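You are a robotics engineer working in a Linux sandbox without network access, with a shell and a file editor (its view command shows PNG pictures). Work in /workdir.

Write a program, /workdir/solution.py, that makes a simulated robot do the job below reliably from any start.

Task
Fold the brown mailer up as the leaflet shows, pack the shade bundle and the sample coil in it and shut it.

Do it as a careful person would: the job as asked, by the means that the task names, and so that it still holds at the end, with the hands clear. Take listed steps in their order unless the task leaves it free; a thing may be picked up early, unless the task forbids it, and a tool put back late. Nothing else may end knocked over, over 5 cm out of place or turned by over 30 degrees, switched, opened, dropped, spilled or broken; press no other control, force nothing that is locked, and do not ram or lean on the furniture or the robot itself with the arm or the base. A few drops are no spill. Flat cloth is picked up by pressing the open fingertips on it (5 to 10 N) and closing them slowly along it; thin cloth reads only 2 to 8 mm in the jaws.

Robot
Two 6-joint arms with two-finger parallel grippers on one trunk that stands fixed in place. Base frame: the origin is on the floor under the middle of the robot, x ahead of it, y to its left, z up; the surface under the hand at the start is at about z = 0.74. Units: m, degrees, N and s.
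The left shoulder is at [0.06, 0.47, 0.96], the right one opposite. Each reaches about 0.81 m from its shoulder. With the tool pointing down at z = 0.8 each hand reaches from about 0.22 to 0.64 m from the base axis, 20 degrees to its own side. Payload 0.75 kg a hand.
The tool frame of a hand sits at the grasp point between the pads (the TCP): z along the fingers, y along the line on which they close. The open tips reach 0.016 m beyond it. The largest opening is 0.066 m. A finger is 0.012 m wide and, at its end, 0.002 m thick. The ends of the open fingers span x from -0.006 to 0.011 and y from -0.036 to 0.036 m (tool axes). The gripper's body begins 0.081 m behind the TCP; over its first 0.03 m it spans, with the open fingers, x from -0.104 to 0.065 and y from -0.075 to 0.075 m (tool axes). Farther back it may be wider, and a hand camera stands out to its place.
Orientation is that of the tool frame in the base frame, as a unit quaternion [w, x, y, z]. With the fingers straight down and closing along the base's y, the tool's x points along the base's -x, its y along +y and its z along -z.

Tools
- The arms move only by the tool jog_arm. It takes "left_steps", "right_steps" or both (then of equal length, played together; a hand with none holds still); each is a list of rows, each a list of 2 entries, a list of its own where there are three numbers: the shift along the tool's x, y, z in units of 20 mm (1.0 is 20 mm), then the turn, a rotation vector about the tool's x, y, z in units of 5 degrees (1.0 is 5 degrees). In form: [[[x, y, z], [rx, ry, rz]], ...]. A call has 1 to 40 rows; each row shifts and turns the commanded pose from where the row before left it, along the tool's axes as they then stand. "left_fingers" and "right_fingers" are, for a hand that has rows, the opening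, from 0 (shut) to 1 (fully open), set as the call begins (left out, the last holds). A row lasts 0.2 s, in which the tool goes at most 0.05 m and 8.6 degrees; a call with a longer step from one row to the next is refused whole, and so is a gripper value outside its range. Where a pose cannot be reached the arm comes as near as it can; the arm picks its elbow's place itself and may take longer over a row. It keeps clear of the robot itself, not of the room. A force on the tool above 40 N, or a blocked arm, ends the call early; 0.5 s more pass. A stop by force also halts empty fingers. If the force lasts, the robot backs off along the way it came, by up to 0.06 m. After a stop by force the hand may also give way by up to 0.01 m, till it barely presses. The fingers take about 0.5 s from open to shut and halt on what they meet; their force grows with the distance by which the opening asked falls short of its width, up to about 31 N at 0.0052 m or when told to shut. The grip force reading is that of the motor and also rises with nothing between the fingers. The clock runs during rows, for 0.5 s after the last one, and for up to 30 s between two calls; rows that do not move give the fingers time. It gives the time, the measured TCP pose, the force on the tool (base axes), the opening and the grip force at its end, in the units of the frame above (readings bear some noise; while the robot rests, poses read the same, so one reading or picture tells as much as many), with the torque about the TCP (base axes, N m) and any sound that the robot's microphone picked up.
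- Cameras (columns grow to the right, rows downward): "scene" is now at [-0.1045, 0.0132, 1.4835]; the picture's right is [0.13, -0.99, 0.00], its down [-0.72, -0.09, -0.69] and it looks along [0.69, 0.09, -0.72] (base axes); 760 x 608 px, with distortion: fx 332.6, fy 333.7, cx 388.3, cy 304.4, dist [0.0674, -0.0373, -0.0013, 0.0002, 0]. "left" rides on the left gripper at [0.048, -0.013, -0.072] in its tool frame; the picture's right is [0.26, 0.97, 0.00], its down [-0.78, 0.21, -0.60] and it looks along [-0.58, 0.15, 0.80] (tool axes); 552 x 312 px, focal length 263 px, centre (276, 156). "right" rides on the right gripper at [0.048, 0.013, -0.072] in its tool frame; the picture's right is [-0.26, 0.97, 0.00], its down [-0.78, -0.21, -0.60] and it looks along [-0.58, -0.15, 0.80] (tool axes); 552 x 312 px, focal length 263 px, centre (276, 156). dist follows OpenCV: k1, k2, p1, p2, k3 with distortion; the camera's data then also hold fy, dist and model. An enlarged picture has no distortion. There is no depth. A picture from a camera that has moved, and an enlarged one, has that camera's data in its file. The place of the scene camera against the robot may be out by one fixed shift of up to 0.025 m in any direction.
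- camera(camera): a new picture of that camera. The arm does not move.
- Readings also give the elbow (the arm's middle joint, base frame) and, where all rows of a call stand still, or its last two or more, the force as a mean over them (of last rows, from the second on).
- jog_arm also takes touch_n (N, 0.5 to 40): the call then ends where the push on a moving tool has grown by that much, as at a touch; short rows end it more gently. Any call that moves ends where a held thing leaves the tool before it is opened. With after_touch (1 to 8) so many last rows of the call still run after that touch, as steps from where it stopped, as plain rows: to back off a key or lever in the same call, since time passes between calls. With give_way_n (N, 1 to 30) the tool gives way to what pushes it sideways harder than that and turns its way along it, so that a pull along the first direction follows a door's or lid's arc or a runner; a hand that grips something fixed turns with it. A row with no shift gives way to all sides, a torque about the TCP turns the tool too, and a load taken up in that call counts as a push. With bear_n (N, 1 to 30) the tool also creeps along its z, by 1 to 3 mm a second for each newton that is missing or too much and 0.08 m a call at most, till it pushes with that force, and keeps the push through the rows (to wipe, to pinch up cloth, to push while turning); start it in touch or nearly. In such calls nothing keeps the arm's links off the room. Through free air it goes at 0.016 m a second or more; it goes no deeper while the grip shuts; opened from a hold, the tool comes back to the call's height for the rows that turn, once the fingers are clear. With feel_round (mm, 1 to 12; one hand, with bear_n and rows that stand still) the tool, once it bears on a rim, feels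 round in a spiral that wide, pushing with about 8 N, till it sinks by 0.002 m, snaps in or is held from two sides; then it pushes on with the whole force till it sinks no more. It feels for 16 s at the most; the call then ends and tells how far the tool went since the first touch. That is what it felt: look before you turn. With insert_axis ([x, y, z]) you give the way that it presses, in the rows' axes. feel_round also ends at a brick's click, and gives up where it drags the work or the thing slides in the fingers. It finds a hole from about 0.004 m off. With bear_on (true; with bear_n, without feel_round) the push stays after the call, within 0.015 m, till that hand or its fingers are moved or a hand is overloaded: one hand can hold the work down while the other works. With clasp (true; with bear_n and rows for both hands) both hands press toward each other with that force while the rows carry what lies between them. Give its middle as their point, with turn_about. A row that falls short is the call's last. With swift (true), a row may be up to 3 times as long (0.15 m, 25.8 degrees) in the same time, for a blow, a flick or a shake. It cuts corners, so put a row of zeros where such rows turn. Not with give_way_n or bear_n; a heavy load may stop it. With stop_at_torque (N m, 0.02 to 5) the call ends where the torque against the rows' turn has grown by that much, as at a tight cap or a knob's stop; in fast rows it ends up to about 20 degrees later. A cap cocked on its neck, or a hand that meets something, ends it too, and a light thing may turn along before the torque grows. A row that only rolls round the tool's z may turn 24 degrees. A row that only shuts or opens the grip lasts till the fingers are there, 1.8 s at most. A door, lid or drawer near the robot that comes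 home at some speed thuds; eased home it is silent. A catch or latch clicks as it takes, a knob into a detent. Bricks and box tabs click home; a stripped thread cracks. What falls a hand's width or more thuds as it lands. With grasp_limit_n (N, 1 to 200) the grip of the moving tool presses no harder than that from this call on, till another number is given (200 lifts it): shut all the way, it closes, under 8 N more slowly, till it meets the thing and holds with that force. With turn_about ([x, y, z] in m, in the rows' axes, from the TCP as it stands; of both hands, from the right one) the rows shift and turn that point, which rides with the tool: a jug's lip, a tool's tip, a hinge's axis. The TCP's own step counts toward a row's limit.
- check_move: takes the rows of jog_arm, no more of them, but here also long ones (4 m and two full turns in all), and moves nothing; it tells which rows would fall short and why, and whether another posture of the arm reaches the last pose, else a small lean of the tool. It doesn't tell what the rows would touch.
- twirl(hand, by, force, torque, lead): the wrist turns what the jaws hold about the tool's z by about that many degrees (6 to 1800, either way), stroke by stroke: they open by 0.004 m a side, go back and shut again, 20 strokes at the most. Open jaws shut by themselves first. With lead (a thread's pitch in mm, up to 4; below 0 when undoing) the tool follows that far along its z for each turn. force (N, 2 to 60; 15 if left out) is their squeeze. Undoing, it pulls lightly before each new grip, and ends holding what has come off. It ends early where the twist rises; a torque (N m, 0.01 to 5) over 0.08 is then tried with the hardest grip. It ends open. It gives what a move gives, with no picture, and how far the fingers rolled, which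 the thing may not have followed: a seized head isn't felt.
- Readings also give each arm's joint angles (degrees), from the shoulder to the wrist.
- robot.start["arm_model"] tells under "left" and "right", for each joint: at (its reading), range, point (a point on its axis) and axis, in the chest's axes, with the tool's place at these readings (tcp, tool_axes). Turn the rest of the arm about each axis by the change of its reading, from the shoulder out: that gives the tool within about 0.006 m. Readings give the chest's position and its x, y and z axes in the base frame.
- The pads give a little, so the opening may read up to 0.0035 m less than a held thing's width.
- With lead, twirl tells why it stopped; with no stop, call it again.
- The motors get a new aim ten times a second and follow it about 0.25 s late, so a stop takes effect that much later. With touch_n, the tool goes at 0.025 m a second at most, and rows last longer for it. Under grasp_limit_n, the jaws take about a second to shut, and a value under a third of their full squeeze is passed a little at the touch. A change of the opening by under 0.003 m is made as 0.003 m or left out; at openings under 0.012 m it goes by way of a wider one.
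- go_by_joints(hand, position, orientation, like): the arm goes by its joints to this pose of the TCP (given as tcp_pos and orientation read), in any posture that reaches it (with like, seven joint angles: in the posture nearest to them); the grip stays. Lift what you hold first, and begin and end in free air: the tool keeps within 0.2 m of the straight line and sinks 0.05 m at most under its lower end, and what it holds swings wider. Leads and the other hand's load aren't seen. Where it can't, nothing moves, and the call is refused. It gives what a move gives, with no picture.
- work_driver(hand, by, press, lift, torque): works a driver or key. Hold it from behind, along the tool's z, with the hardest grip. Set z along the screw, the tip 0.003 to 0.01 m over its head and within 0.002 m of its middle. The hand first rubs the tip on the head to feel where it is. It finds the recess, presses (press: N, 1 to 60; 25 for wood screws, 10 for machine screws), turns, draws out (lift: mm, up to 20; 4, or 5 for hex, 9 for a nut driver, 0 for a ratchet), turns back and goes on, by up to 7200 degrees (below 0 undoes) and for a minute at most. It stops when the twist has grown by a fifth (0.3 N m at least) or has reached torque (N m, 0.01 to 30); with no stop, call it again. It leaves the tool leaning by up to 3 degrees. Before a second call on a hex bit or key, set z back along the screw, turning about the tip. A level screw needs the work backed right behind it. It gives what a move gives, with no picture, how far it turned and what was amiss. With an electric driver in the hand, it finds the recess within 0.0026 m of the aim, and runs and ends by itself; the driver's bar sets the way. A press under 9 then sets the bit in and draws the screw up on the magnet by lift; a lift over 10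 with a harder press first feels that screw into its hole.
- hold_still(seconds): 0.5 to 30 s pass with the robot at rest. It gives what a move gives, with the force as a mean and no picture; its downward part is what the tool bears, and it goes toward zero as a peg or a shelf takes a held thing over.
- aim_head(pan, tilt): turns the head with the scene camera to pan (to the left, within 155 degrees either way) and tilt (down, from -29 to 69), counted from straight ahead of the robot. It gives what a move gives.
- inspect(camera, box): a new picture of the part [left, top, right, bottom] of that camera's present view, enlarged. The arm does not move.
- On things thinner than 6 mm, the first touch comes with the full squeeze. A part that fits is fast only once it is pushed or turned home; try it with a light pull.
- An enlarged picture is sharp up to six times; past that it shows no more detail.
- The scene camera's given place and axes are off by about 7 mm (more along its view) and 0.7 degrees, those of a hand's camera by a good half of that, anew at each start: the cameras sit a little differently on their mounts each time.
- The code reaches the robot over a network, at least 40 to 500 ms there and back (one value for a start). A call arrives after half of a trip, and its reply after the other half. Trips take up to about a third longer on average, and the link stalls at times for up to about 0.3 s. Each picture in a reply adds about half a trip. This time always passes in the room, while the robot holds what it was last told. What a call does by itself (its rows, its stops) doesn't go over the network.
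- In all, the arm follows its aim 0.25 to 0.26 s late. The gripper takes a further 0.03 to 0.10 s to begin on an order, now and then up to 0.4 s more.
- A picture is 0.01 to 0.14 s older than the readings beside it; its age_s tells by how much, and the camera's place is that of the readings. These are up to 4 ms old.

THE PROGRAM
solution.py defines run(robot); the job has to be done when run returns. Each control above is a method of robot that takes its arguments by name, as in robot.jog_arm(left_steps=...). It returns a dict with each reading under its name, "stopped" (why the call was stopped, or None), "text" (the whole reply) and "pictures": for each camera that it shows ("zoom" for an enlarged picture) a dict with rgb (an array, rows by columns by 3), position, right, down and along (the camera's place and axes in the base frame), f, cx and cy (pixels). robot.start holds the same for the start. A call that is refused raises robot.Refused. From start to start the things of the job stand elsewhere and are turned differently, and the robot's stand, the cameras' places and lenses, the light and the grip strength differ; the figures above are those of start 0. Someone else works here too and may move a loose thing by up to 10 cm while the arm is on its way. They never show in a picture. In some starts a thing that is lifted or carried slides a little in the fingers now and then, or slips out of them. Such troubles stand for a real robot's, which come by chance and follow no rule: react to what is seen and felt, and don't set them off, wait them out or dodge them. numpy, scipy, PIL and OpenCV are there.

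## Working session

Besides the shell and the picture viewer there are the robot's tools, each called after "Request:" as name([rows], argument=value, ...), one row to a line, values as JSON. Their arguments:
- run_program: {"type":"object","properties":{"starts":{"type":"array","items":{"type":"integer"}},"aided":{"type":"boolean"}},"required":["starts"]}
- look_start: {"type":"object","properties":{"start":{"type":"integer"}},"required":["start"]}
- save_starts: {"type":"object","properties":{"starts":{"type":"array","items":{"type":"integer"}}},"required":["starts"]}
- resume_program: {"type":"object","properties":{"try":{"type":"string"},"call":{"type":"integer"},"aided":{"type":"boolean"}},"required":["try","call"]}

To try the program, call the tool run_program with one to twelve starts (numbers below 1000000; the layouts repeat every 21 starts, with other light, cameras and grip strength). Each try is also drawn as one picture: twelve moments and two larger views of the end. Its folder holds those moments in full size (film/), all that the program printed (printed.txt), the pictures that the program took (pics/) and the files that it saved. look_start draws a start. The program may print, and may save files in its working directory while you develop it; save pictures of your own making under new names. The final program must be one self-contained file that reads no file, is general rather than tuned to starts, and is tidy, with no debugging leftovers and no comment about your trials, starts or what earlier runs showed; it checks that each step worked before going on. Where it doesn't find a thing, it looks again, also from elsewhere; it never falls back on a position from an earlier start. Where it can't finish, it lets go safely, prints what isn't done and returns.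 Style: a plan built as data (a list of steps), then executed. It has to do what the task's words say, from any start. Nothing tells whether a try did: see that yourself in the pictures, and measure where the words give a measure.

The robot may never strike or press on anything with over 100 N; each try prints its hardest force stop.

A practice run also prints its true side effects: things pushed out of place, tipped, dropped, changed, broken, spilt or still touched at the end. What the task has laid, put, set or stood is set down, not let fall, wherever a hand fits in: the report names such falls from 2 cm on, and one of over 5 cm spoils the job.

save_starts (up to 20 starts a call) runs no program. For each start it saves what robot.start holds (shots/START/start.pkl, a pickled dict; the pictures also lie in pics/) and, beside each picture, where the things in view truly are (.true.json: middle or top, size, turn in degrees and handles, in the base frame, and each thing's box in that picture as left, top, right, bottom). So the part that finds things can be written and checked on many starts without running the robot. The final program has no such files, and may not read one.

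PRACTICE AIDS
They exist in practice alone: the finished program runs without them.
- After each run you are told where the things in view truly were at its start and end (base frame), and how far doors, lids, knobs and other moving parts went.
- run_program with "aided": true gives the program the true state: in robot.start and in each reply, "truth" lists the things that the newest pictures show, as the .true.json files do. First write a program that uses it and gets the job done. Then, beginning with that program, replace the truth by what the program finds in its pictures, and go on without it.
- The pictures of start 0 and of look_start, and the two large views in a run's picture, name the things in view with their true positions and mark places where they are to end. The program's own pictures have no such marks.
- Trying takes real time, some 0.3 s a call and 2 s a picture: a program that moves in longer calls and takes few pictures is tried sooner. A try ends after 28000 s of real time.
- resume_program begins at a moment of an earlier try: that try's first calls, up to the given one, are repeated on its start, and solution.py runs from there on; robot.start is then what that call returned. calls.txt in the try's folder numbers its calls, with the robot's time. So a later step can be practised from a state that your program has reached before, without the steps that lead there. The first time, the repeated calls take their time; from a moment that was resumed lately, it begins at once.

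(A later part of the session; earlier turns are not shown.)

```bash
cd /workdir && cat src/d_see.py src/e_job.py
```

```text
# ---------------------------------------------------------------- seeing

AXES = ('right', 'down', 'along')


def project(camera, points):
    d = points - camera['position']
    z = np.maximum(d @ camera['along'], .01)
    x, y = d @ camera['right'] / z, d @ camera['down'] / z
    if 'dist' in camera:
        k1, k2, p1, p2, k3 = camera['dist']
        r = np.minimum(x * x + y * y, 2.5)
        s = 1 + r * (k1 + r * (k2 + r * k3))
        x, y = x * s + 2 * p1 * x * y + p2 * (r + 2 * x * x), y * s + p1 * (r + 2 * y * y) + 2 * p2 * x * y
    return np.stack([camera['cx'] + camera['f'] * x, camera['cy'] + camera.get('fy', camera['f']) * y], -1)


def moved(camera, position, R):
    """The camera at another place, turned by R."""
    return {**camera, 'position': position, **{k: R @ camera[k] for k in AXES}}


def adjusted(camera, change):
    return moved(camera, camera['position'] + change[:3], turn(change[3:]))


def sample(image, uv):
    uv = uv.astype(np.float32)
    return cv2.remap(image, uv[..., 0], uv[..., 1], cv2.INTER_LINEAR)


def find_edges(inside, clear, points, normals, reach):
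    """Strength and place of the steepest fall of the image inside along each normal, within reach pixels."""
    k = np.arange(-reach - 3, reach + 4)
    uv = points[:, None] + normals[:, None] * k[None, :, None]
    v, ok = sample(inside, uv), sample(clear, uv) > .99
    fall = (v[:, :-6] + v[:, 1:-5] + v[:, 2:-4] - v[:, 4:-2] - v[:, 5:-1] - v[:, 6:]) / 3 * (ok[:, :-6] & ok[:, 6:])
    rows, best = np.arange(len(points)), np.argmax(fall * (1 - .4 * np.abs(k[3:-3]) / reach), 1)
    middle = np.clip(best, 1, 2 * reach - 1)
    a, b, c = (fall[rows, middle + j] for j in (-1, 0, 1))
    offset = middle - reach + np.clip((c - a) / (2 * (2 * b - a - c) + 1e-6), -1, 1)
    return fall[rows, best], points + normals * offset[:, None]


def exposed(camera):
    """A camera's picture, smoothed and scaled so that its well lit parts are near 1."""
    rgb = cv2.GaussianBlur(camera['rgb'].astype(np.float32), (0, 0), .8) + 3
    return rgb / np.percentile(rgb.max(2), 75)


def table_colour(rgb):
    """The colour of the least brown among the lit pixels, which is the grey table's if enough of it shows."""
    lit = rgb[rgb.max(2) > .7]
    return np.median(lit[np.argsort(lit[:, 0] / lit[:, 2])[:len(lit) // 5]], 0)


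class Picture:
    """A picture with its camera, how brown it is (lit card 1, grey 0), and where neither robot nor goods hide the card."""

    def __init__(self, camera, grey=None):
        rgb = exposed(camera)
        grey = table_colour(rgb) if grey is None else grey
        self.camera, self.light = camera, rgb.max(2)
        self.red, self.green, self.blue = np.moveaxis(rgb / grey * grey.mean(), 2, 0)
        self.card = (self.red > 1.38 * self.blue) & (self.red > 1.1 * self.green)
        brown = self.red - self.blue
        self.brown = brown / np.float32(np.percentile(brown[self.card], 80) if self.card.any() else 1)
        dark = (self.light < .58) & (self.red < 1.42 * self.blue) | (self.light < .2)
        dark = cv2.morphologyEx(dark.astype(np.uint8), cv2.MORPH_OPEN, np.ones((7, 7)))
        self.clear = 1 - cv2.dilate(dark | (self.brown < -.25), np.ones((5, 5))).astype(np.float32)


class View(Picture):
    """A picture with a small copy for comparing the mailer's shape with it. The stand hides part of the head's view."""

    def __init__(self, camera, from_head=True):
        super().__init__(camera)
        if from_head:
            stand = project(camera, np.array([(.175, 1, .84), (.175, -1, .84), (0, -1, .84), (0, 1, .84)]))
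            cv2.fillPoly(self.clear, [stand.astype(np.int32)], 0)
        self.small = {**camera, **{k: camera[k] / 3 for k in ('f', 'cx', 'cy')}, 'rgb': camera['rgb'][::3, ::3]}
        self.target = cv2.dilate(self.card * (1 + np.minimum(self.brown, 1)), np.ones((3, 3)))[::3, ::3].copy()
        self.weight = self.clear[::3, ::3].copy()

    def misfit(self, mailer):
        """Area in small pixels in which the picture differs from what the mailer would look like."""
        return float(np.vdot(np.minimum((paint(mailer, self.small) - self.target) ** 2, 1), self.weight))


def rim_points(spacing):
    """For each panel its corners, points along its rim, and steps of 1 mm outward from those."""
    rims = {}
    for name, (_, _, _, outline) in PANELS.items():
        corners = np.array(outline, float)
        sign = np.sign(np.sum(corners[:, 0] * np.roll(corners[:, 1], -1) - corners[:, 1] * np.roll(corners[:, 0], -1)))
        points, outward = [], []
        for a, b in zip(corners, np.roll(corners, -1, 0)):
            n = int(round(np.linalg.norm(b - a) / spacing))
            points += [a + (b - a) * (k + .5) / n for k in range(n)]
            outward += [sign * unit([b[1] - a[1], a[0] - b[0]])] * n
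        rims[name] = [np.pad(np.array(v), ((0, 0), (0, 1))) / 1e3 for v in (corners, points, outward)]
    return rims


RIMS = rim_points(5)
OWNERS = np.concatenate([[k + 1] * len(rim[1]) for k, rim in enumerate(RIMS.values())])


def rims(mailer, eye):
    """All rim points, and points 1 mm outside those, on the faces that look toward eye."""
    points, beyond = [], []
    for (corners, own, outward), (R, t) in zip(RIMS.values(), mailer.frames().values()):
        t = t + R[:, 2] * CARD / 2 * np.sign((eye - t - R @ corners[0]) @ R[:, 2])
        points.append(own @ R.T + t)
        beyond.append((own + outward) @ R.T + t)
    return np.vstack(points), np.vstack(beyond)


def paint(mailer, camera, numbered=False):
    """The panels drawn from far to near, each with its number, or with a shade between 1 and 2 for its slope."""
    image, frames = np.zeros(camera['rgb'].shape[:2], np.float32), list(mailer.frames().values())
    corners = [rim[0] @ R.T + t for rim, (R, t) in zip(RIMS.values(), frames)]
    for k in np.argsort([-(c.max(0) + c.min(0)) @ camera['along'] for c in corners]):
        normal = frames[k][0][:, 2] * np.sign((camera['position'] - corners[k][0]) @ frames[k][0][:, 2])
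        outline = np.clip(project(camera, corners[k] + normal * CARD / 2), -3e3, 3e3)
        value = k + 1. if numbered else np.interp(normal[2], (-.4, .55), (1.38, 2))
        cv2.fillPoly(image, [np.round(outline * 8).astype(np.int32)], value, shift=3)
    return image


class Edges:
    """The edges of a picture that lie within reach pixels of where rims of the mailer should show."""

    def __init__(self, mailer, picture, camera, reach):
        points, beyond = rims(mailer, camera['position'])
        uv = project(camera, points)
        normals = project(camera, beyond) - uv
        normals /= np.linalg.norm(normals, axis=1)[:, None] + 1e-9
        probes = np.round(uv[:, None] + normals[:, None] * np.array([[-2.5], [2.5]]))
        inner, outer = sample(paint(mailer, camera), probes).T
        ahead = (points - camera['position']) @ camera['along'] > .03
        shown = ahead & (sample(paint(mailer, camera, True), probes)[:, 0] == OWNERS)
        falling = normals * np.sign(inner - outer + 1e-6)[:, None]
        strength, found = find_edges(picture.brown, picture.clear, uv, falling, reach)
        self.good = shown & (np.abs(inner - outer) > .2) & (strength > .12)
        self.outline = shown & ((inner == 0) != (outer == 0)) & (sample(picture.clear, probes).min(1) > 0)
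        self.found, self.normals = found[self.good], normals[self.good]

    def misses(self, points, camera):
        """Pixels by which the rim points miss their edges."""
        return ((project(camera, points[self.good]) - self.found) * self.normals).sum(1)


def align(state, pictures, spread, reaches, prior):
    """Fits the mailer's rims to the pictures' edges. state(x) gives the mailer and the pictures' cameras for
    unknowns x, which lie within about spread of zero. Returns x and the share of the outline that is met."""
    def misses(z):
        mailer, cameras = state(z * spread)
        points = rims(mailer, cameras[0]['position'])[0]
        return np.concatenate([own.misses(points, camera) for own, camera in zip(edges, cameras)])
    z, unknowns = np.zeros(len(spread)), np.eye(len(spread))
    for reach in reaches:
        mailer, cameras = state(z * spread)
        edges = [Edges(mailer, picture, camera, reach) for picture, camera in zip(pictures, cameras)]
        r, hold = misses(z), max(prior * reach, 3) ** 2
        J = np.column_stack([(misses(z + step) - r) / 1e-3 for step in unknowns * 1e-3])
        for _ in range(6):
            weighted = J.T / (1 + (4 * r / reach) ** 2)
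            step = -np.linalg.solve(weighted @ J + hold * unknowns, weighted @ r + hold * z)
            z, r = z + step, r + J @ step
    mailer, cameras = state(z * spread)
    edges = [Edges(mailer, picture, camera, 6) for picture, camera in zip(pictures, cameras)]
    met = np.abs(misses(z))[np.concatenate([own.outline[own.good] for own in edges])] < 2.5
    return z * spread, met.sum() / (sum(own.outline.sum() for own in edges) + 10)


def finger_rim():
    """Points on the outline of the open fingertips in tool axes, steps along it, and its sense."""
    a, b, k = np.array([8.2, 33.2, 16.6]), np.array([-1.9, 33, 16.4]), np.linspace(.15, .85, 6)[:, None]
    ways = np.array([[-.19, -.47, 1], b - a, [-.36, .1, -1]])
    points = np.vstack([a - (1 - k) * 12 * ways[0], a + k * ways[1], b + k * 12 * ways[2]]) / 1e3
    steps = np.repeat([unit(w) / 1e3 for w in ways], 6, 0)
    return np.vstack([points * [1, -1, 1], points]), np.vstack([steps * [1, -1, 1], steps]), np.repeat([1, -1], 18)[:, None]


def finger_shift(shot):
    """By how much the open fingertips seem shifted in a hand camera's picture, in tool axes."""
    points, steps, sense = finger_rim()
    dark, shift = np.clip((.75 - exposed(shot.taken).max(2)) / .4, 0, 1), np.zeros(3)

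    def seen(change):
        return project(shot.taken, (points + change) @ shot.reading[1].T + shot.reading[0])
    for reach in (30, 20, 12, 8, 5, 3, 3):
        normals = (seen(shift + steps) - seen(shift))[:, ::-1] * [1, -1] * sense
        normals /= np.linalg.norm(normals, axis=1)[:, None]
        strength, found = find_edges(dark, np.ones_like(dark), seen(shift), normals, reach)
        shift = least_squares(lambda s: np.r_[((seen(s) - found) * normals).sum(1)[strength > .3], s / .01],
                              shift, loss='cauchy', f_scale=reach / 3, x_scale=.001).x
    return shift


class HandShot:
    """A hand camera's picture with the arm's readings at that time."""

    def __init__(self, arm, taken):
        self.arm, self.taken, self.reading, self.q = arm, taken, arm.reading, arm.q

    def camera(self, bias, shift, tilt):
        """The camera's true place, given the joints' offsets and the shift and tilt of its mount."""
        (p0, R0), (p, R) = self.reading, self.arm.corrected(self.reading, self.q, bias)
        change = R @ turn(tilt) @ R0.T
        return moved(self.taken, p + R @ TIP + change @ (self.taken['position'] - p0 - R0 @ (TIP + shift)), change)


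def fit_hands(shots, blank):
    """Finds the flat blank's place and each arm's joint offsets and camera mount from the hands' pictures of it."""
    shift, grey = {}, {}
    for side in SIDES:
        own = [s for s in shots if s.arm.side == side]
        shift[side] = np.median([finger_shift(s) for s in own], 0)
        grey[side] = min((table_colour(exposed(s.taken)) for s in own), key=lambda colour: colour[0] / colour[2])

    def mounts(x):
        return {side: (own[:6], shift[side], own[6:]) for side, own in zip(SIDES, x[3:].reshape(2, 9))}

    def state(x):
        return blank.plus(PLACE, x), [s.camera(*mounts(x)[s.arm.side]) for s in shots]
    spread = np.r_[.02, .02, 3, np.tile(np.radians([1, 1, 1.5, 2, 2, 3.5, .4, .4, .4]), 2)]
    x, met = align(state, [Picture(s.taken, grey[s.arm.side]) for s in shots], spread, (60, 60, 45, 30, 20, 12, 8, 5, 4), 1)
    return blank.plus(PLACE, x), mounts(x), met


def fit_scene_camera(blank, view):
    """Finds by how much the scene camera is shifted and turned from its picture of the blank, whose place is known."""
    spread = np.r_[[.02] * 3, np.radians([.8] * 3)]
    return align(lambda x: (blank, [adjusted(view.camera, x)]), [view], spread, (60, 60, 45, 30, 20, 12, 8, 5, 4, 3), .3)


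NUDGES = np.array([(.002, 0, 0, 0, 0), (0, .002, 0, 0, 0), (0, 0, 1, 0, 0), (0, 0, 0, 0, 1.5), (0, 0, 0, 2, -3)])
# Angles of a side wall's outer, top and inner panel on its way from flat to locked.
SIDE_WALLS = [(0, 0, 0), (15, 0, 0), (30, 5, 5), (20, 20, 20), (25, 45, 5), (50, 10, 0), (50, 30, 5), (50, 52, 0),
              (50, 50, 30), (35, 30, 45), (51, 43, 66), (65, 20, 30), (70, 45, 45), (70, 55, 85), (88, 50, 50),
              (88, 55, 95), (90, 79, 101), (90, 88, 91)]


def alternatives(mailer):
    """The mailer with one flap, or one chain of flaps, at other angles."""
    changes = [{'back': back, 'lid': lid} for back in range(0, 91, 10) for lid in range(-40, 1, 10) if back + 2 * lid >= 0]
    if mailer['back'] > 70:
        changes += [{'lid': lid, 'tuck': tuck} for lid in range(-40, 91, 13) for tuck in (0, 65)]
        changes += [{'lid': lid, 'tuck': 156 - .73 * lid} for lid in (72, 78, 84, 90)]
    loose = {'front': (0, 100), 'back': (0, 100), 'lid': (-60, 90), 'tuck': (-20, 110)}
    for side in SIDES:
        changes += [dict(zip((side + ' outer', side + ' top', side + ' inner'), angles)) for angles in SIDE_WALLS]
        loose[side + ' wing'] = (-30, 110)
        if mailer[side + ' outer'] < 30:
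            loose.update({f'{side} {wall} ear': (-50, 100) for wall in ('front', 'back') if mailer[wall] > 50})
    changes += [{name: angle} for name, (low, high) in loose.items() for angle in range(low, high + 1, 10)]
    return [mailer.changed(change) for change in changes]


def settle(mailer, cost, nudges=NUDGES):
    """Changes the mailer's place, back wall and lid in ever smaller steps while that lowers the cost."""
    lowest = cost(mailer)
    for size in (8, 4, 2, 1):
        for _ in range(8):
            trials = [mailer.plus(PLACE + ['back', 'lid'], step * size) for step in np.r_[nudges, -nudges]]
            costs = [cost(trial) for trial in trials]
            if min(costs) >= lowest:
                break
            mailer, lowest = trials[np.argmin(costs)], min(costs)
    return mailer


def anywhere(mailer, cost, swing=80):
    """The best place for the mailer within a hand's breadth or two, turned by up to swing degrees."""
    shifts = [(x, y) for x in np.arange(-.12, .13, .04) for y in np.arange(-.16, .17, .04)]
    places = [min((mailer.plus(PLACE, (*shift, yaw)) for shift in shifts), key=cost) for yaw in range(-swing, swing + 1, 20)]
    return min((settle(place, cost, NUDGES[:3]) for place in sorted(places, key=cost)[:5]), key=cost)


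def improve(mailer, cost):
    """Takes the best change of place or of angles, again and again."""
    for _ in range(10):
        best = min([settle(mailer, cost)] + alternatives(mailer), key=cost)
        if best is mailer:
            break
        mailer = best
    return mailer


def search(expected, before, *views):
    """The state that explains the views best. It is sought far and wide unless the expected one does."""
    boxed = all(before[side + ' outer'] > 80 and before[side + ' inner'] > 80 for side in SIDES)

    def cost(m):
        surprise = sum(min(abs(m[name] - expected[name]) * 5, 60) for name in FLAPS)
        return sum(view.misfit(m) for view in views) + surprise + boxed * 30 * max(abs(m['back'] - 90) - 4, 0)
    found = improve(expected, cost)
    if lies_at(found, expected, .02, 8) and all(abs(found[name] - expected[name]) < 15 for name in FLAPS):
        return found
    starts = [before, anywhere(before, cost), anywhere(expected, cost)]
    return min([found] + [improve(start, cost) for start in starts], key=cost)


def refine(mailer, view):
    """The state fitted to the view's edges, and the share of them that it meets."""
    spread = np.r_[.005, .005, 2, [np.clip(abs(mailer[name]) / 6, 1.5, 6) for name in FLAPS]]
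    x, met = align(lambda x: (mailer.plus(PLACE + FLAPS, x), [view.camera]), [view], spread, (10, 7, 5, 3), 0)
    return mailer.plus(PLACE + FLAPS, x), met


def on_level(camera, pixels, height):
    """Where the rays through pixels of an undistorted picture meet a level plane."""
    rays = np.c_[(pixels - [camera['cx'], camera['cy']]) / camera['f'], np.ones(len(pixels))] @ [camera[k] for k in AXES]
    return camera['position'][:2] + rays[:, :2] * ((height - camera['position'][2]) / np.minimum(rays[:, 2], -.05))[:, None]


Sighting = namedtuple('Sighting', 'spot yaw whole')


def locate(picture, name, floor=TABLE):
    """Where the purple bundle or the teal coil lies on a floor, and whether all of it shows; None if it is not seen."""
    red, green, blue = picture.red + .03, picture.green + .03, picture.blue + .03
    mask = (blue > 1.35 * green) & (red > 1.13 * green) if name == 'bundle' else (green > 1.5 * red) & (green > .86 * blue)
    mask = cv2.morphologyEx(mask.astype(np.uint8), cv2.MORPH_OPEN, np.ones((3, 3)))
    good = GOODS[name]
    points = on_level(picture.camera, np.argwhere(mask)[:, ::-1], floor + good.level)
    points = points[(np.abs(points - [.45, 0]) < [.32, .65]).all(1)]
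    if len(points) < 120:
        return None
    middle = points[np.argmin(np.linalg.norm(points - np.median(points, 0), axis=1))]
    points = points[np.linalg.norm(points - middle, axis=1) < 1.15 * good.length]
    (x, y), sides, angle = cv2.minAreaRect((points * 1e3).astype(np.float32))
    whole = (np.sort(sides) / 1e3 > np.multiply(.88, (good.width, good.length))).all()
    return Sighting(np.array([x / 1e3, y / 1e3, floor]), angle + 90 * (sides[1] > sides[0]), whole)


# ---------------------------------------------------------------- the job

WORK_X, FACING = .36, Mailer(.365, 0, -90)
SURE = .5


class Job:
    """The robot together with what it knows of the mailer and the goods."""

    def __init__(self, robot):
        self.rig = Rig(robot)
        self.left, self.right = (self.rig.arms[side] for side in SIDES)
        self.mailer = self.seen = self.holder = None
        self.scene, self.scene_error, self.mounts = None, np.zeros(6), None
        self.done, self.packed = set(), set()

    def toward(self, way):
        """The arm on the side to which a direction points, then the other one."""
        return (self.left, self.right) if way[1] > 0 else (self.right, self.left)

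    def other(self, arm):
        return self.left if arm is self.right else self.right

    def expect(self, angles):
        """Notes the angles that a step should have brought about; the next look starts from them."""
        self.mailer = self.mailer.changed(angles)

    def park(self, *arms, aside=.33):
        """Takes the given arms, or both, up and aside, except one that holds the mailer."""
        poses = {arm: ((.33, aside * arm.sign, .97), tool((0, arm.sign), 10, (0, -arm.sign, 0)))
                 for arm in arms or (self.left, self.right) if arm is not self.holder}
        for arm in poses:
            arm.point = TIP
        poses = {arm: pose for arm, pose in poses.items() if np.linalg.norm(arm.aim[0] - pose[0]) > .01}
        if poses:
            self.rig.swing(poses)

    def shoot(self, arm):
        return HandShot(arm, self.rig.call('camera', camera=arm.side)['pictures'][arm.side])

    def hand_picture(self, arm):
        return View(self.shoot(arm).camera(*self.mounts[arm.side]), from_head=False)

    def zoom(self, middle, width):
        """An enlarged scene picture of a region that is width metres wide around a point."""
        size = np.array(self.scene['rgb'].shape[1::-1])
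        pixels = self.scene['f'] * width / np.linalg.norm(middle - self.scene['position'])
        half = np.minimum([pixels, .8 * pixels], size) / 2
        centre = np.clip(project(adjusted(self.scene, self.scene_error), np.array(middle)), half, size - half)
        reply = self.rig.call('inspect', camera='scene', box=[int(k) for k in (*(centre - half), *(centre + half))])
        return View(adjusted(reply['pictures']['zoom'], self.scene_error))

    def side_view(self):
        """From the head a half-open lid looks like a shut one; from the side it does not."""
        m, arm = self.mailer, self.left
        self.rig.swing({arm: (m.at(-190, -10, 140), pointing(m.way(1, 0), UP))}, {arm: 1})
        view = self.hand_picture(arm)
        self.park()
        return view

    def look(self):
        """Measures the mailer's place and angles, and notes which goods lie in it."""
        aim, others = self.mailer, [self.side_view()] if self.mailer['lid'] > 35 else []
        for width in (.58, .85, .58):
            view = self.zoom(aim.at(0, 40, 30), width)
            found, met = refine(search(self.mailer, self.seen, view, *others), view)
            if met > SURE and np.linalg.norm(found.at(0, 40) - aim.at(0, 40)) < .06:
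                self.mailer = self.seen = found
                goods = {name: locate(view, name, TABLE + good.floor) for name, good in GOODS.items()}
                self.packed = {name for name, seen in goods.items() if seen and np.abs(found.local(seen.spot)).max() < 60}
                return
            aim = found if met > SURE else aim
            self.park(aside=.48)
        raise Trouble('the mailer is not recognised')

    def find(self, name):
        """Seeks a good with the head's camera and the hands' cameras, from two stances of the arms."""
        takes = (partial(self.zoom, (.42, 0, TABLE), 1.25), partial(self.hand_picture, self.left),
                 partial(self.hand_picture, self.right))
        for aside in (.48, .2):
            self.park(aside=aside)
            for take in takes:
                seen = locate(take(), name)
                if seen:
                    return seen
        raise Trouble(f'the {name} is nowhere to be seen')
```

```bash
cd /workdir && sed -n 1,330p src/f_steps.py
```

```text
# ---------------------------------------------------------------- steps

# Fingertip place, lean, tilt and camera side of the left hand for its pictures of the blank; the right hand mirrors them.
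VIEWPOINTS = [((.36, .05, .88), (0, 1), 0, (-1, 0, 0)), ((.36, .02, .81), (0, 1), 10, (0, -1, 0)),
              ((.37, .04, .81), (0, 1), 10, (1, 0, 0)), ((.33, .04, .81), (0, 1), 10, (0, 1, 0)),
              ((.37, .04, .80), (0, 1), 42, (0, -1, 0)), ((.33, .12, .81), (1, 1), 30, (-1, 0, 0))]


def sight_blank(job):
    """The flat blank as the head's camera sees it, or None."""
    view = job.zoom((.38, 0, TABLE), .8)
    blank = anywhere(Mailer(.42, 0, 0), view.misfit, 170)
    return blank if fit_scene_camera(blank, view)[1] > SURE else None


def find_blank(job):
    """Gets the hands out of the view and turns the head until it sees the blank."""
    job.park()
    job.rig.anchor(job.left, job.right)
    for pan, tilt in ((0, 55), (15, 50), (-15, 50)):
        job.rig.call('aim_head', pan=pan, tilt=tilt)
        job.scene = job.rig.call('camera', camera='scene')['pictures']['scene']
        job.mailer = sight_blank(job)
        if job.mailer:
            return


def calibrate(job):
    """Uses the flat blank as a target to find the errors of both arms and of all three cameras."""
    shots, before = [], job.mailer
    for arm in (job.left, job.right):
        mirror = np.array([1, arm.sign, 1])
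        for place, lean, tilt, face in VIEWPOINTS:
            job.rig.swing({arm: (place * mirror, tool(lean * mirror[:2], tilt, face * mirror))}, {arm: 1})
            job.rig.grip({arm: 1})
            shots.append(job.shoot(arm))
        job.park(arm)
    job.mailer = sight_blank(job)
    if not (job.mailer and lies_at(job.mailer, before, .007, 2.5)):
        raise Trouble('the blank has moved')
    blank, mounts, hands_met = fit_hands(shots, before)
    error, scene_met = fit_scene_camera(blank, job.zoom(before.at(0, 60), .62))
    if min(hands_met, scene_met) < .8:
        raise Trouble('the pictures do not agree')
    job.mailer, job.seen, job.mounts, job.scene_error = blank, blank, mounts, error
    for arm in (job.left, job.right):
        arm.planned = arm.planned + mounts[arm.side][0] - arm.bias
        arm.bias = mounts[arm.side][0]


def between(a, b, share, pivot=(0, 45), lead=2):
    """The mailer a share of the way from place a to place b, turning about a point of its own."""
    yaw = a['yaw'] + share * wrap(b['yaw'] - a['yaw'])
    centre = a.at(*pivot) + min(1, lead * share) * (b.at(*pivot) - a.at(*pivot))
    x, y, _ = centre - turn(UP * np.radians(yaw)) @ [*pivot, 0] / 1e3
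    return a.changed({'x': x, 'y': y, 'yaw': yaw})


def crosswise(mailer):
    """The nearer of the two places where the blank lies with its lid toward one arm and its front toward the other."""
    side = 1 if abs(wrap(mailer['yaw'])) <= 90 else -1
    return Mailer(WORK_X, -.045 * side, 90 - 90 * side)


def way_crosswise(mailer):
    return [between(mailer, crosswise(mailer), share) for share in np.linspace(0, 1, 13)]


def slide_blank(job):
    """Presses both shut hands on the flat blank and slides it as far toward the goal as they reach."""
    spots = np.array([(x, y, 0) for x in range(-195, 196, 15) for y in range(-85, 240, 15)
                      if abs(y) < 30 or abs(x) < 62 or abs(x) < 76 and y < 190], float)
    path = way_crosswise(job.mailer)
    places = np.array([m.at(0, 0) + spots @ m.axes.T / 1e3 for m in path])
    fine = [(places[..., 0] > .27) & (np.linalg.norm(places[..., :2] - [.06, .47 * s], axis=2) < .57)
            & (places[..., 1] * s > -.05) for s in (1, -1)]
    apart = places[:, :, None] - places[:, None]
    pairs = fine[0][:, :, None] & fine[1][:, None] & (apart[..., 1] > .12) & (np.linalg.norm(apart, axis=3) > .16)
    reach = np.cumprod(pairs, 0).sum(0)
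    if reach.max() < 2:
        raise Trouble('the blank is out of reach')
    offcentre = np.linalg.norm(spots - [0, 45, 0], axis=1) ** 2
    stance = np.minimum(np.linalg.norm(apart[0], axis=2), .24) - (offcentre[:, None] + offcentre) / 1e6
    best = np.unravel_index(np.argmax(reach + 20 * stance * (reach > 1)), reach.shape)
    ways, above = {}, {}
    for arm, spot in zip((job.left, job.right), best):
        R, track = tool((0, arm.sign), 15, (0, -arm.sign, 0)), places[:reach[best], spot] + UP * .004
        drag = [(p, R, 4 * unit(p - before + 1e-6) - 10 * UP) for before, p in zip(track, track[1:])]
        arm.point, above[arm] = TIP, (track[0] + UP * .06, R)
        ways[arm] = [(track[0] + UP * .01, R), (track[0], R, -10 * UP), *drag,
                     (track[-1] + UP * .005, R), (track[-1] + UP * .08, R)]
    job.rig.swing(above, {job.left: 0, job.right: 0})
    job.rig.move(ways, step=.012)
    job.mailer = path[reach[best] - 1]


def press(job, arm, spot, R, force, aside=0):
    """Sets shut fingertips on a spot of the mailer, coming down aside of it, and leaves them pressing there."""
    arm.point = TIP
    job.rig.swing({arm: (spot + aside + UP * .1, R)}, {arm: 0})
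    job.rig.move({arm: [(spot + aside + UP * .01, R), (spot + UP * .006, R), (spot, R), (spot, R, force)]}, step=.015)


def withdraw(job, arm, height=.09):
    """Takes the force off and draws the hand back along its fingers, then upward."""
    p, R = arm.aim
    job.rig.move({arm: [(p, R), (p - R[:, 2] * .03, R), (p - R[:, 2] * .05 + UP * max(.02, TABLE + height - p[2]), R)]})


def pry(job, arm, crease, length, face, top, force):
    """Presses a finger pad against a flat panel's edge and lifts it by friction until its crease takes a set."""
    R, out = tool(crease.out, 5, face), crease.out
    arm.finger(R, out, .055)
    job.rig.swing({arm: (crease.at(0, length + 12, 40), R)}, {arm: .055 / .066})
    for down in (8, 10, 12, 10):
        land = [(crease.at(0, length + 10, 10), R), (crease.at(0, length + 6), R), (crease.at(0, length + 6), R, -down * UP)]
        dig = [(crease.at(0, length), R, -z * UP - x * out) for z, x in ((down, 14), (down + 7, 7), (down, 14), (4, force))]
        job.rig.move({arm: land + dig}, .008)
        contact = np.linalg.norm(arm.tip - crease.point)
        for angles in ((1, 3, 5, 8, 12, 16, 20), range(25, top + 1, 5)):
            job.rig.move({arm: [(crease.at(t, length), crease.turned(np.clip(t - 4, 0, 17)) @ R,
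                                 crease.way(t, -force, min(t, 4))) for t in angles]}, .004)
            held = np.linalg.norm(arm.tip - crease.point) > contact - .004
            if not held:
                break
        job.rig.move({arm: [arm.aim, (crease.at(angles[-1], length + 28), R)]})
        if held:
            return
    raise Trouble('the edge slips off the finger')


def bend(job, arm, crease, R, radius, start, goal):
    """Pushes a wall over past upright, slowly where its ears resist, and holds it there so that the crease sets."""
    def pushed(angle, force):
        return crease.at(angle, radius, -3), R, crease.way(angle, 0, force)
    job.rig.move({arm: [pushed(t, np.interp(t, (40, 141), (2, 11))) for t in np.linspace(start, 141, 5)]}, .01, pause=2)
    force = 11
    for _ in range(14):
        if crease.angle(arm.tip) > goal:
            break
        force += 2 * (np.linalg.norm(arm.force) < 21)
        job.rig.move({arm: [pushed(crease.angle(arm.tip) + 6, force)]}, .01)
        job.rig.call('hold_still', seconds=8)
    job.rig.call('hold_still', seconds=20)
    job.rig.move({arm: [(crease.at(t, 47, -3), R) for t in (125, 100, 66)]})


def raise_front(job):
    """Holds the base down, pries the front wall off the table and bends it up."""
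    m = job.mailer
    holder, worker = job.toward(m.way(0, 1))
    near = -25 * holder.sign
    press(job, holder, m.at(near, 25, 3), tool(m.way(0, 1), 42, m.way(0, -1)), m.way(0, -5, -22))
    if m['front'] < 20:
        pry(job, worker, Crease(m.at(near, -51.5), m.way(0, -1)), 57.2, m.way(near, 0), 50, 15)
    crease = Crease(m.at(near, -51.5, 1.4), m.way(0, -1))
    R = tool(m.way(.35 * holder.sign, -1), 36, m.way(near, 0))
    worker.point = TIP
    job.rig.swing({worker: (crease.at(0, 90, 45), R)}, {worker: 0})
    job.rig.move({worker: [(crease.at(0, 70, 7), R), (crease.at(9, 54), R)]}, .012)
    bend(job, worker, crease, R, 47, 40, 139)
    job.rig.move({worker: [(crease.at(66, 110), R)]})
    withdraw(job, holder)
    job.expect({'front': 84})


def lift_back(job):
    """Tips the blank up by its front wall, takes the tuck flap's edge as it rises, and swings lid and back wall up by it."""
    m = job.mailer
    worker, holder = job.toward(m.way(0, 1))
    crease, hinge = Crease(m.at(0, 51.5, 1.4), m.way(0, 1)), Crease(m.at(0, -51.5), m.way(0, -1))
    face = m.way(-worker.sign, 0)

    def pinch(angle, slope, radius):
        return crease.at(angle, radius) + crease.way(slope, .0415, 0), tool(crease.out, 90 - slope, face)
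    R = tool(crease.out, 42, face)
    worker.finger(R, crease.out, .04)
    pinch_front(job, holder, 0, 0)
    upright = holder.aim
    job.rig.swing({worker: (m.at(0, 310, 50), R)}, {worker: .04 / .066})
    job.rig.move({worker: [(m.at(0, 300, 25), R), (m.at(0, 275, 7), R)]})
    tipping = [(hinge.at(t, 38) + UP * .005, hinge.turned(t - 90) @ upright[1]) for t in (78, 65, 52, 41)]
    job.rig.move({holder: tipping}, pause=2)
    job.rig.move({worker: [(m.at(0, 250, 8), R)]}, .01)
    job.rig.move({holder: [upright]})
    let_go(job, holder)
    press(job, holder, m.at(0, -17, 3), tool(-crease.out, 22, crease.out), m.way(0, 9, -23), m.way(0, .025))
    worker.finger(R, crease.out, .024)
    job.rig.move({worker: [(m.at(0, 248, 20), R), pinch(8, 48, 158.5)]}, .01, grip={worker: .024 / .066})
    worker.point = TIP
    job.rig.move({worker: [pinch(8, 48, 158.5)]}, .005, grip={worker: 0}, pause=3)
    up = [pinch(a, np.interp(a, (45, 100), (50, 77)), np.interp(a, (0, 30), (158.5, 152))) for a in range(20, 101, 10)]
    down = [pinch(a, np.interp(a, (50, 100), (58, 77)), 153) for a in (85, 68, 50)]
    job.rig.move({worker: up + down}, .015)
    job.rig.move({worker: [pinch(50, 58, 153), (m.at(0, 205, 190), worker.aim[1])]}, grip={worker: .5})
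    withdraw(job, holder)
    job.expect({'front': 70, 'back': 42})


def raise_back(job):
    """Holds the base down, reaches in under the lid and bends the back wall up."""
    m = job.mailer
    worker, holder = job.toward(m.way(0, 1))
    crease = Crease(m.at(0, 51.5, 1.4), m.way(0, 1))
    press(job, holder, m.at(0, -17, 3), tool(-crease.out, 22, crease.out), m.way(0, 5, -22), m.way(0, .025))
    R = tool(crease.out, 44, -crease.out)
    job.rig.swing({worker: (m.at(0, 250, 170), R)}, {worker: 0})
    job.rig.move({worker: [(m.at(0, 240, 12), R), (m.at(0, 135, 12), R)]})
    bend(job, worker, crease, R, 52, 65, 154)
    job.rig.move({worker: [(m.at(0, 135, 15), R), (m.at(0, 245, 15), R), (m.at(0, 255, 150), R)]})
    withdraw(job, holder)
    job.expect({'back': 89, 'lid': -38, 'left back ear': -36, 'right back ear': -36})


def pinch_front(job, arm, x, lean):
    """Takes the front wall between the fingers from above, x mm from its middle, and holds it upright."""
    m = job.mailer
    side = m.way(-arm.sign, 0)
    R, arm.point = tool(side, lean, -side), TIP
    spot = m.at(x, -51.5 - 36 * cos(m['front']), 2 + 36 * sin(m['front']))
    job.rig.swing({arm: (spot - R[:, 2] * .035 + UP * .06, R)}, {arm: .7})
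    job.rig.move({arm: [(spot - R[:, 2] * .035, R), (spot, R)]}, .015)
    job.rig.grip({arm: 0})
    job.rig.move({arm: [(m.at(x, -51.5, 38), R)]})


def let_go(job, arm):
    job.rig.move({arm: [arm.aim]}, grip={arm: .5}, pause=2)
    withdraw(job, arm)


def carry_box(job, arm, goal):
    """Takes the mailer, which the arm has by its front wall, to another place on the table."""
    m, (p, R) = job.mailer, arm.aim
    path = [between(m, goal, share, (0, 0), 1) for share in np.linspace(0, 1, 7)]
    way = [(k.at(*m.local(p)) + UP * .004, k.axes @ m.axes.T @ R) for k in path]
    job.rig.move({arm: way + [(way[-1][0] - UP * .004, way[-1][1])]}, .015)
    job.mailer = path[-1].changed({'front': max(m['front'], 84)})


def face_robot(job):
    arm = job.toward(job.mailer.way(0, -1))[0]
    pinch_front(job, arm, 28 * arm.sign, 0)
    carry_box(job, arm, FACING)
    let_go(job, arm)


def hands_off(job):
    """Has the holding hand let go, and looks where the mailer then lies."""
    if job.holder:
        arm, job.holder = job.holder, None
        let_go(job, arm)
        job.park(arm)
        job.look()


def hold_box(job, arm):
    """Has the arm hold the mailer down by its front wall, if it does not do so yet."""
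    if job.holder is not arm:
        hands_off(job)
        pinch_front(job, arm, -42 * arm.sign, 33)
        if not lies_at(job.mailer, FACING, .005, 2):
            carry_box(job, arm, FACING)
        bear_down(job, arm)
        job.holder = arm
        job.expect({'front': 89})
        job.look()


def bear_down(job, arm):
    p, R = arm.aim
    job.rig.move({arm: [(p, R, -14 * UP), (p + job.mailer.way(0, -.002), R, job.mailer.way(0, -2, -14))]})


def fold_ear(job, arm, wall):
    """Sweeps an ear inward past square. The finger comes back close to the crease, where it clears the other ear."""
    hold_box(job, job.other(arm))
    m, s, ear = job.mailer, -arm.sign, f'{arm.side} {wall} ear'
    y, slope = (-1, 86) if wall == 'front' else (1, 89)
    crease, side = Crease(m.at(90 * s, 51.5 * y, 1.4), m.way(0, y)), m.way(s, 0)

    def at(angle, radius, force=0):
        lean = side * cos(angle / 10) - m.way(0, max(y, -.5)) * sin(angle / 10)
        R = tool(lean, np.interp(angle, (-40, 30), (50, 44)), m.way(0, np.clip(angle / 200, 0, .6) * (y > 0)) - lean)
        height = np.interp(angle, (-40, 0, 60), (28, 22, 15))
        p = crease.at(slope, height, radius * sin(angle)) + side * radius * cos(angle) / 1e3
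        return p, R, force * (crease.way(slope, 0, cos(angle)) - side * sin(angle))
    arm.point = TIP
    p, R, _ = at(m[ear] - 35, 43)
    job.rig.swing({arm: (p + side * .06 + UP * .06, R)}, {arm: 0})
    job.rig.move({arm: [(p + side * .05, R), (p, R)]})
    job.rig.move({arm: [at(t, 37, np.clip(t / 60, 0, 2.5)) for t in np.linspace(m[ear], 152, 7)]}, .01, pause=15)
    p, R, _ = at(65, 27)
    job.rig.move({arm: [at(125, 29), at(95, 27), (p, R), (p + side * .06 + UP * .02, R)]})
    job.expect({ear: 90})


def right_back(job):
    """Nudges the back wall upright from behind, on a side whose wall still lies flat."""
    arm = job.right if job.mailer['right outer'] < 20 else job.left
    hold_box(job, job.other(arm))
    m, s = job.mailer, -arm.sign
    R, arm.point = tool(m.way(s, 0), 48, m.way(-s, 0)), TIP
    job.rig.swing({arm: (m.at(200 * s, 70, 70), R)}, {arm: 0})
    job.rig.move({arm: [(m.at(160 * s, 76, 22), R), (m.at(81 * s, 73, 21), R), (m.at(81 * s, 60, 21), R),
                        (m.at(81 * s, 57, 21), R, m.way(-3 * s, -6))]}, .015, pause=20)
    job.rig.move({arm: [(m.at(83 * s, 64, 21), R), (m.at(160 * s, 66, 22), R), (m.at(190 * s, 50, 70), R)]})
    job.done.add('nudged')
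    job.expect({'back': max(m['back'], 87)})


def lift_side(job, arm):
    """Tips the mailer up by its front wall so that the other hand's fingertips get under the flat side wall."""
    m, s, holder = job.mailer, -arm.sign, job.other(arm)
    R, arm.point, grasp, before = tool(m.way(s, 0), 42, m.way(0, -1)), TIP, holder.aim, holder.tip
    job.rig.swing({arm: (m.at(238 * s, -12, 70), R)}, {arm: 0})
    job.rig.move({arm: [(m.at(238 * s, -12, 7), R)], holder: [(grasp[0] + UP * .036, grasp[1])]})
    job.rig.move({arm: [(m.at(210 * s, -12, 7), R)]}, .01)
    job.rig.move({arm: [(m.at(204 * s, -6, 16), R)], holder: [grasp]})
    bear_down(job, holder)
    job.mailer = m.plus('xy', holder.tip - before)


class SideWall(Crease):
    """A side wall's crease. Its angles are those of the outer panel, and of top and inner panel together (rolled)."""

    # Outer angle, rolled angle, the fingers' gap in mm and the hand's lean as the wall is rolled over.
    STAGES = [(60, 38, 24, 42), (72, 44, 48, 42), (84, 52, 64, 40), (90, 66, 64, 35), (90, 84, 64, 28),
              (90, 103, 58, 18), (90, 122, 48, 8), (90, 140, 39, 0)]
```

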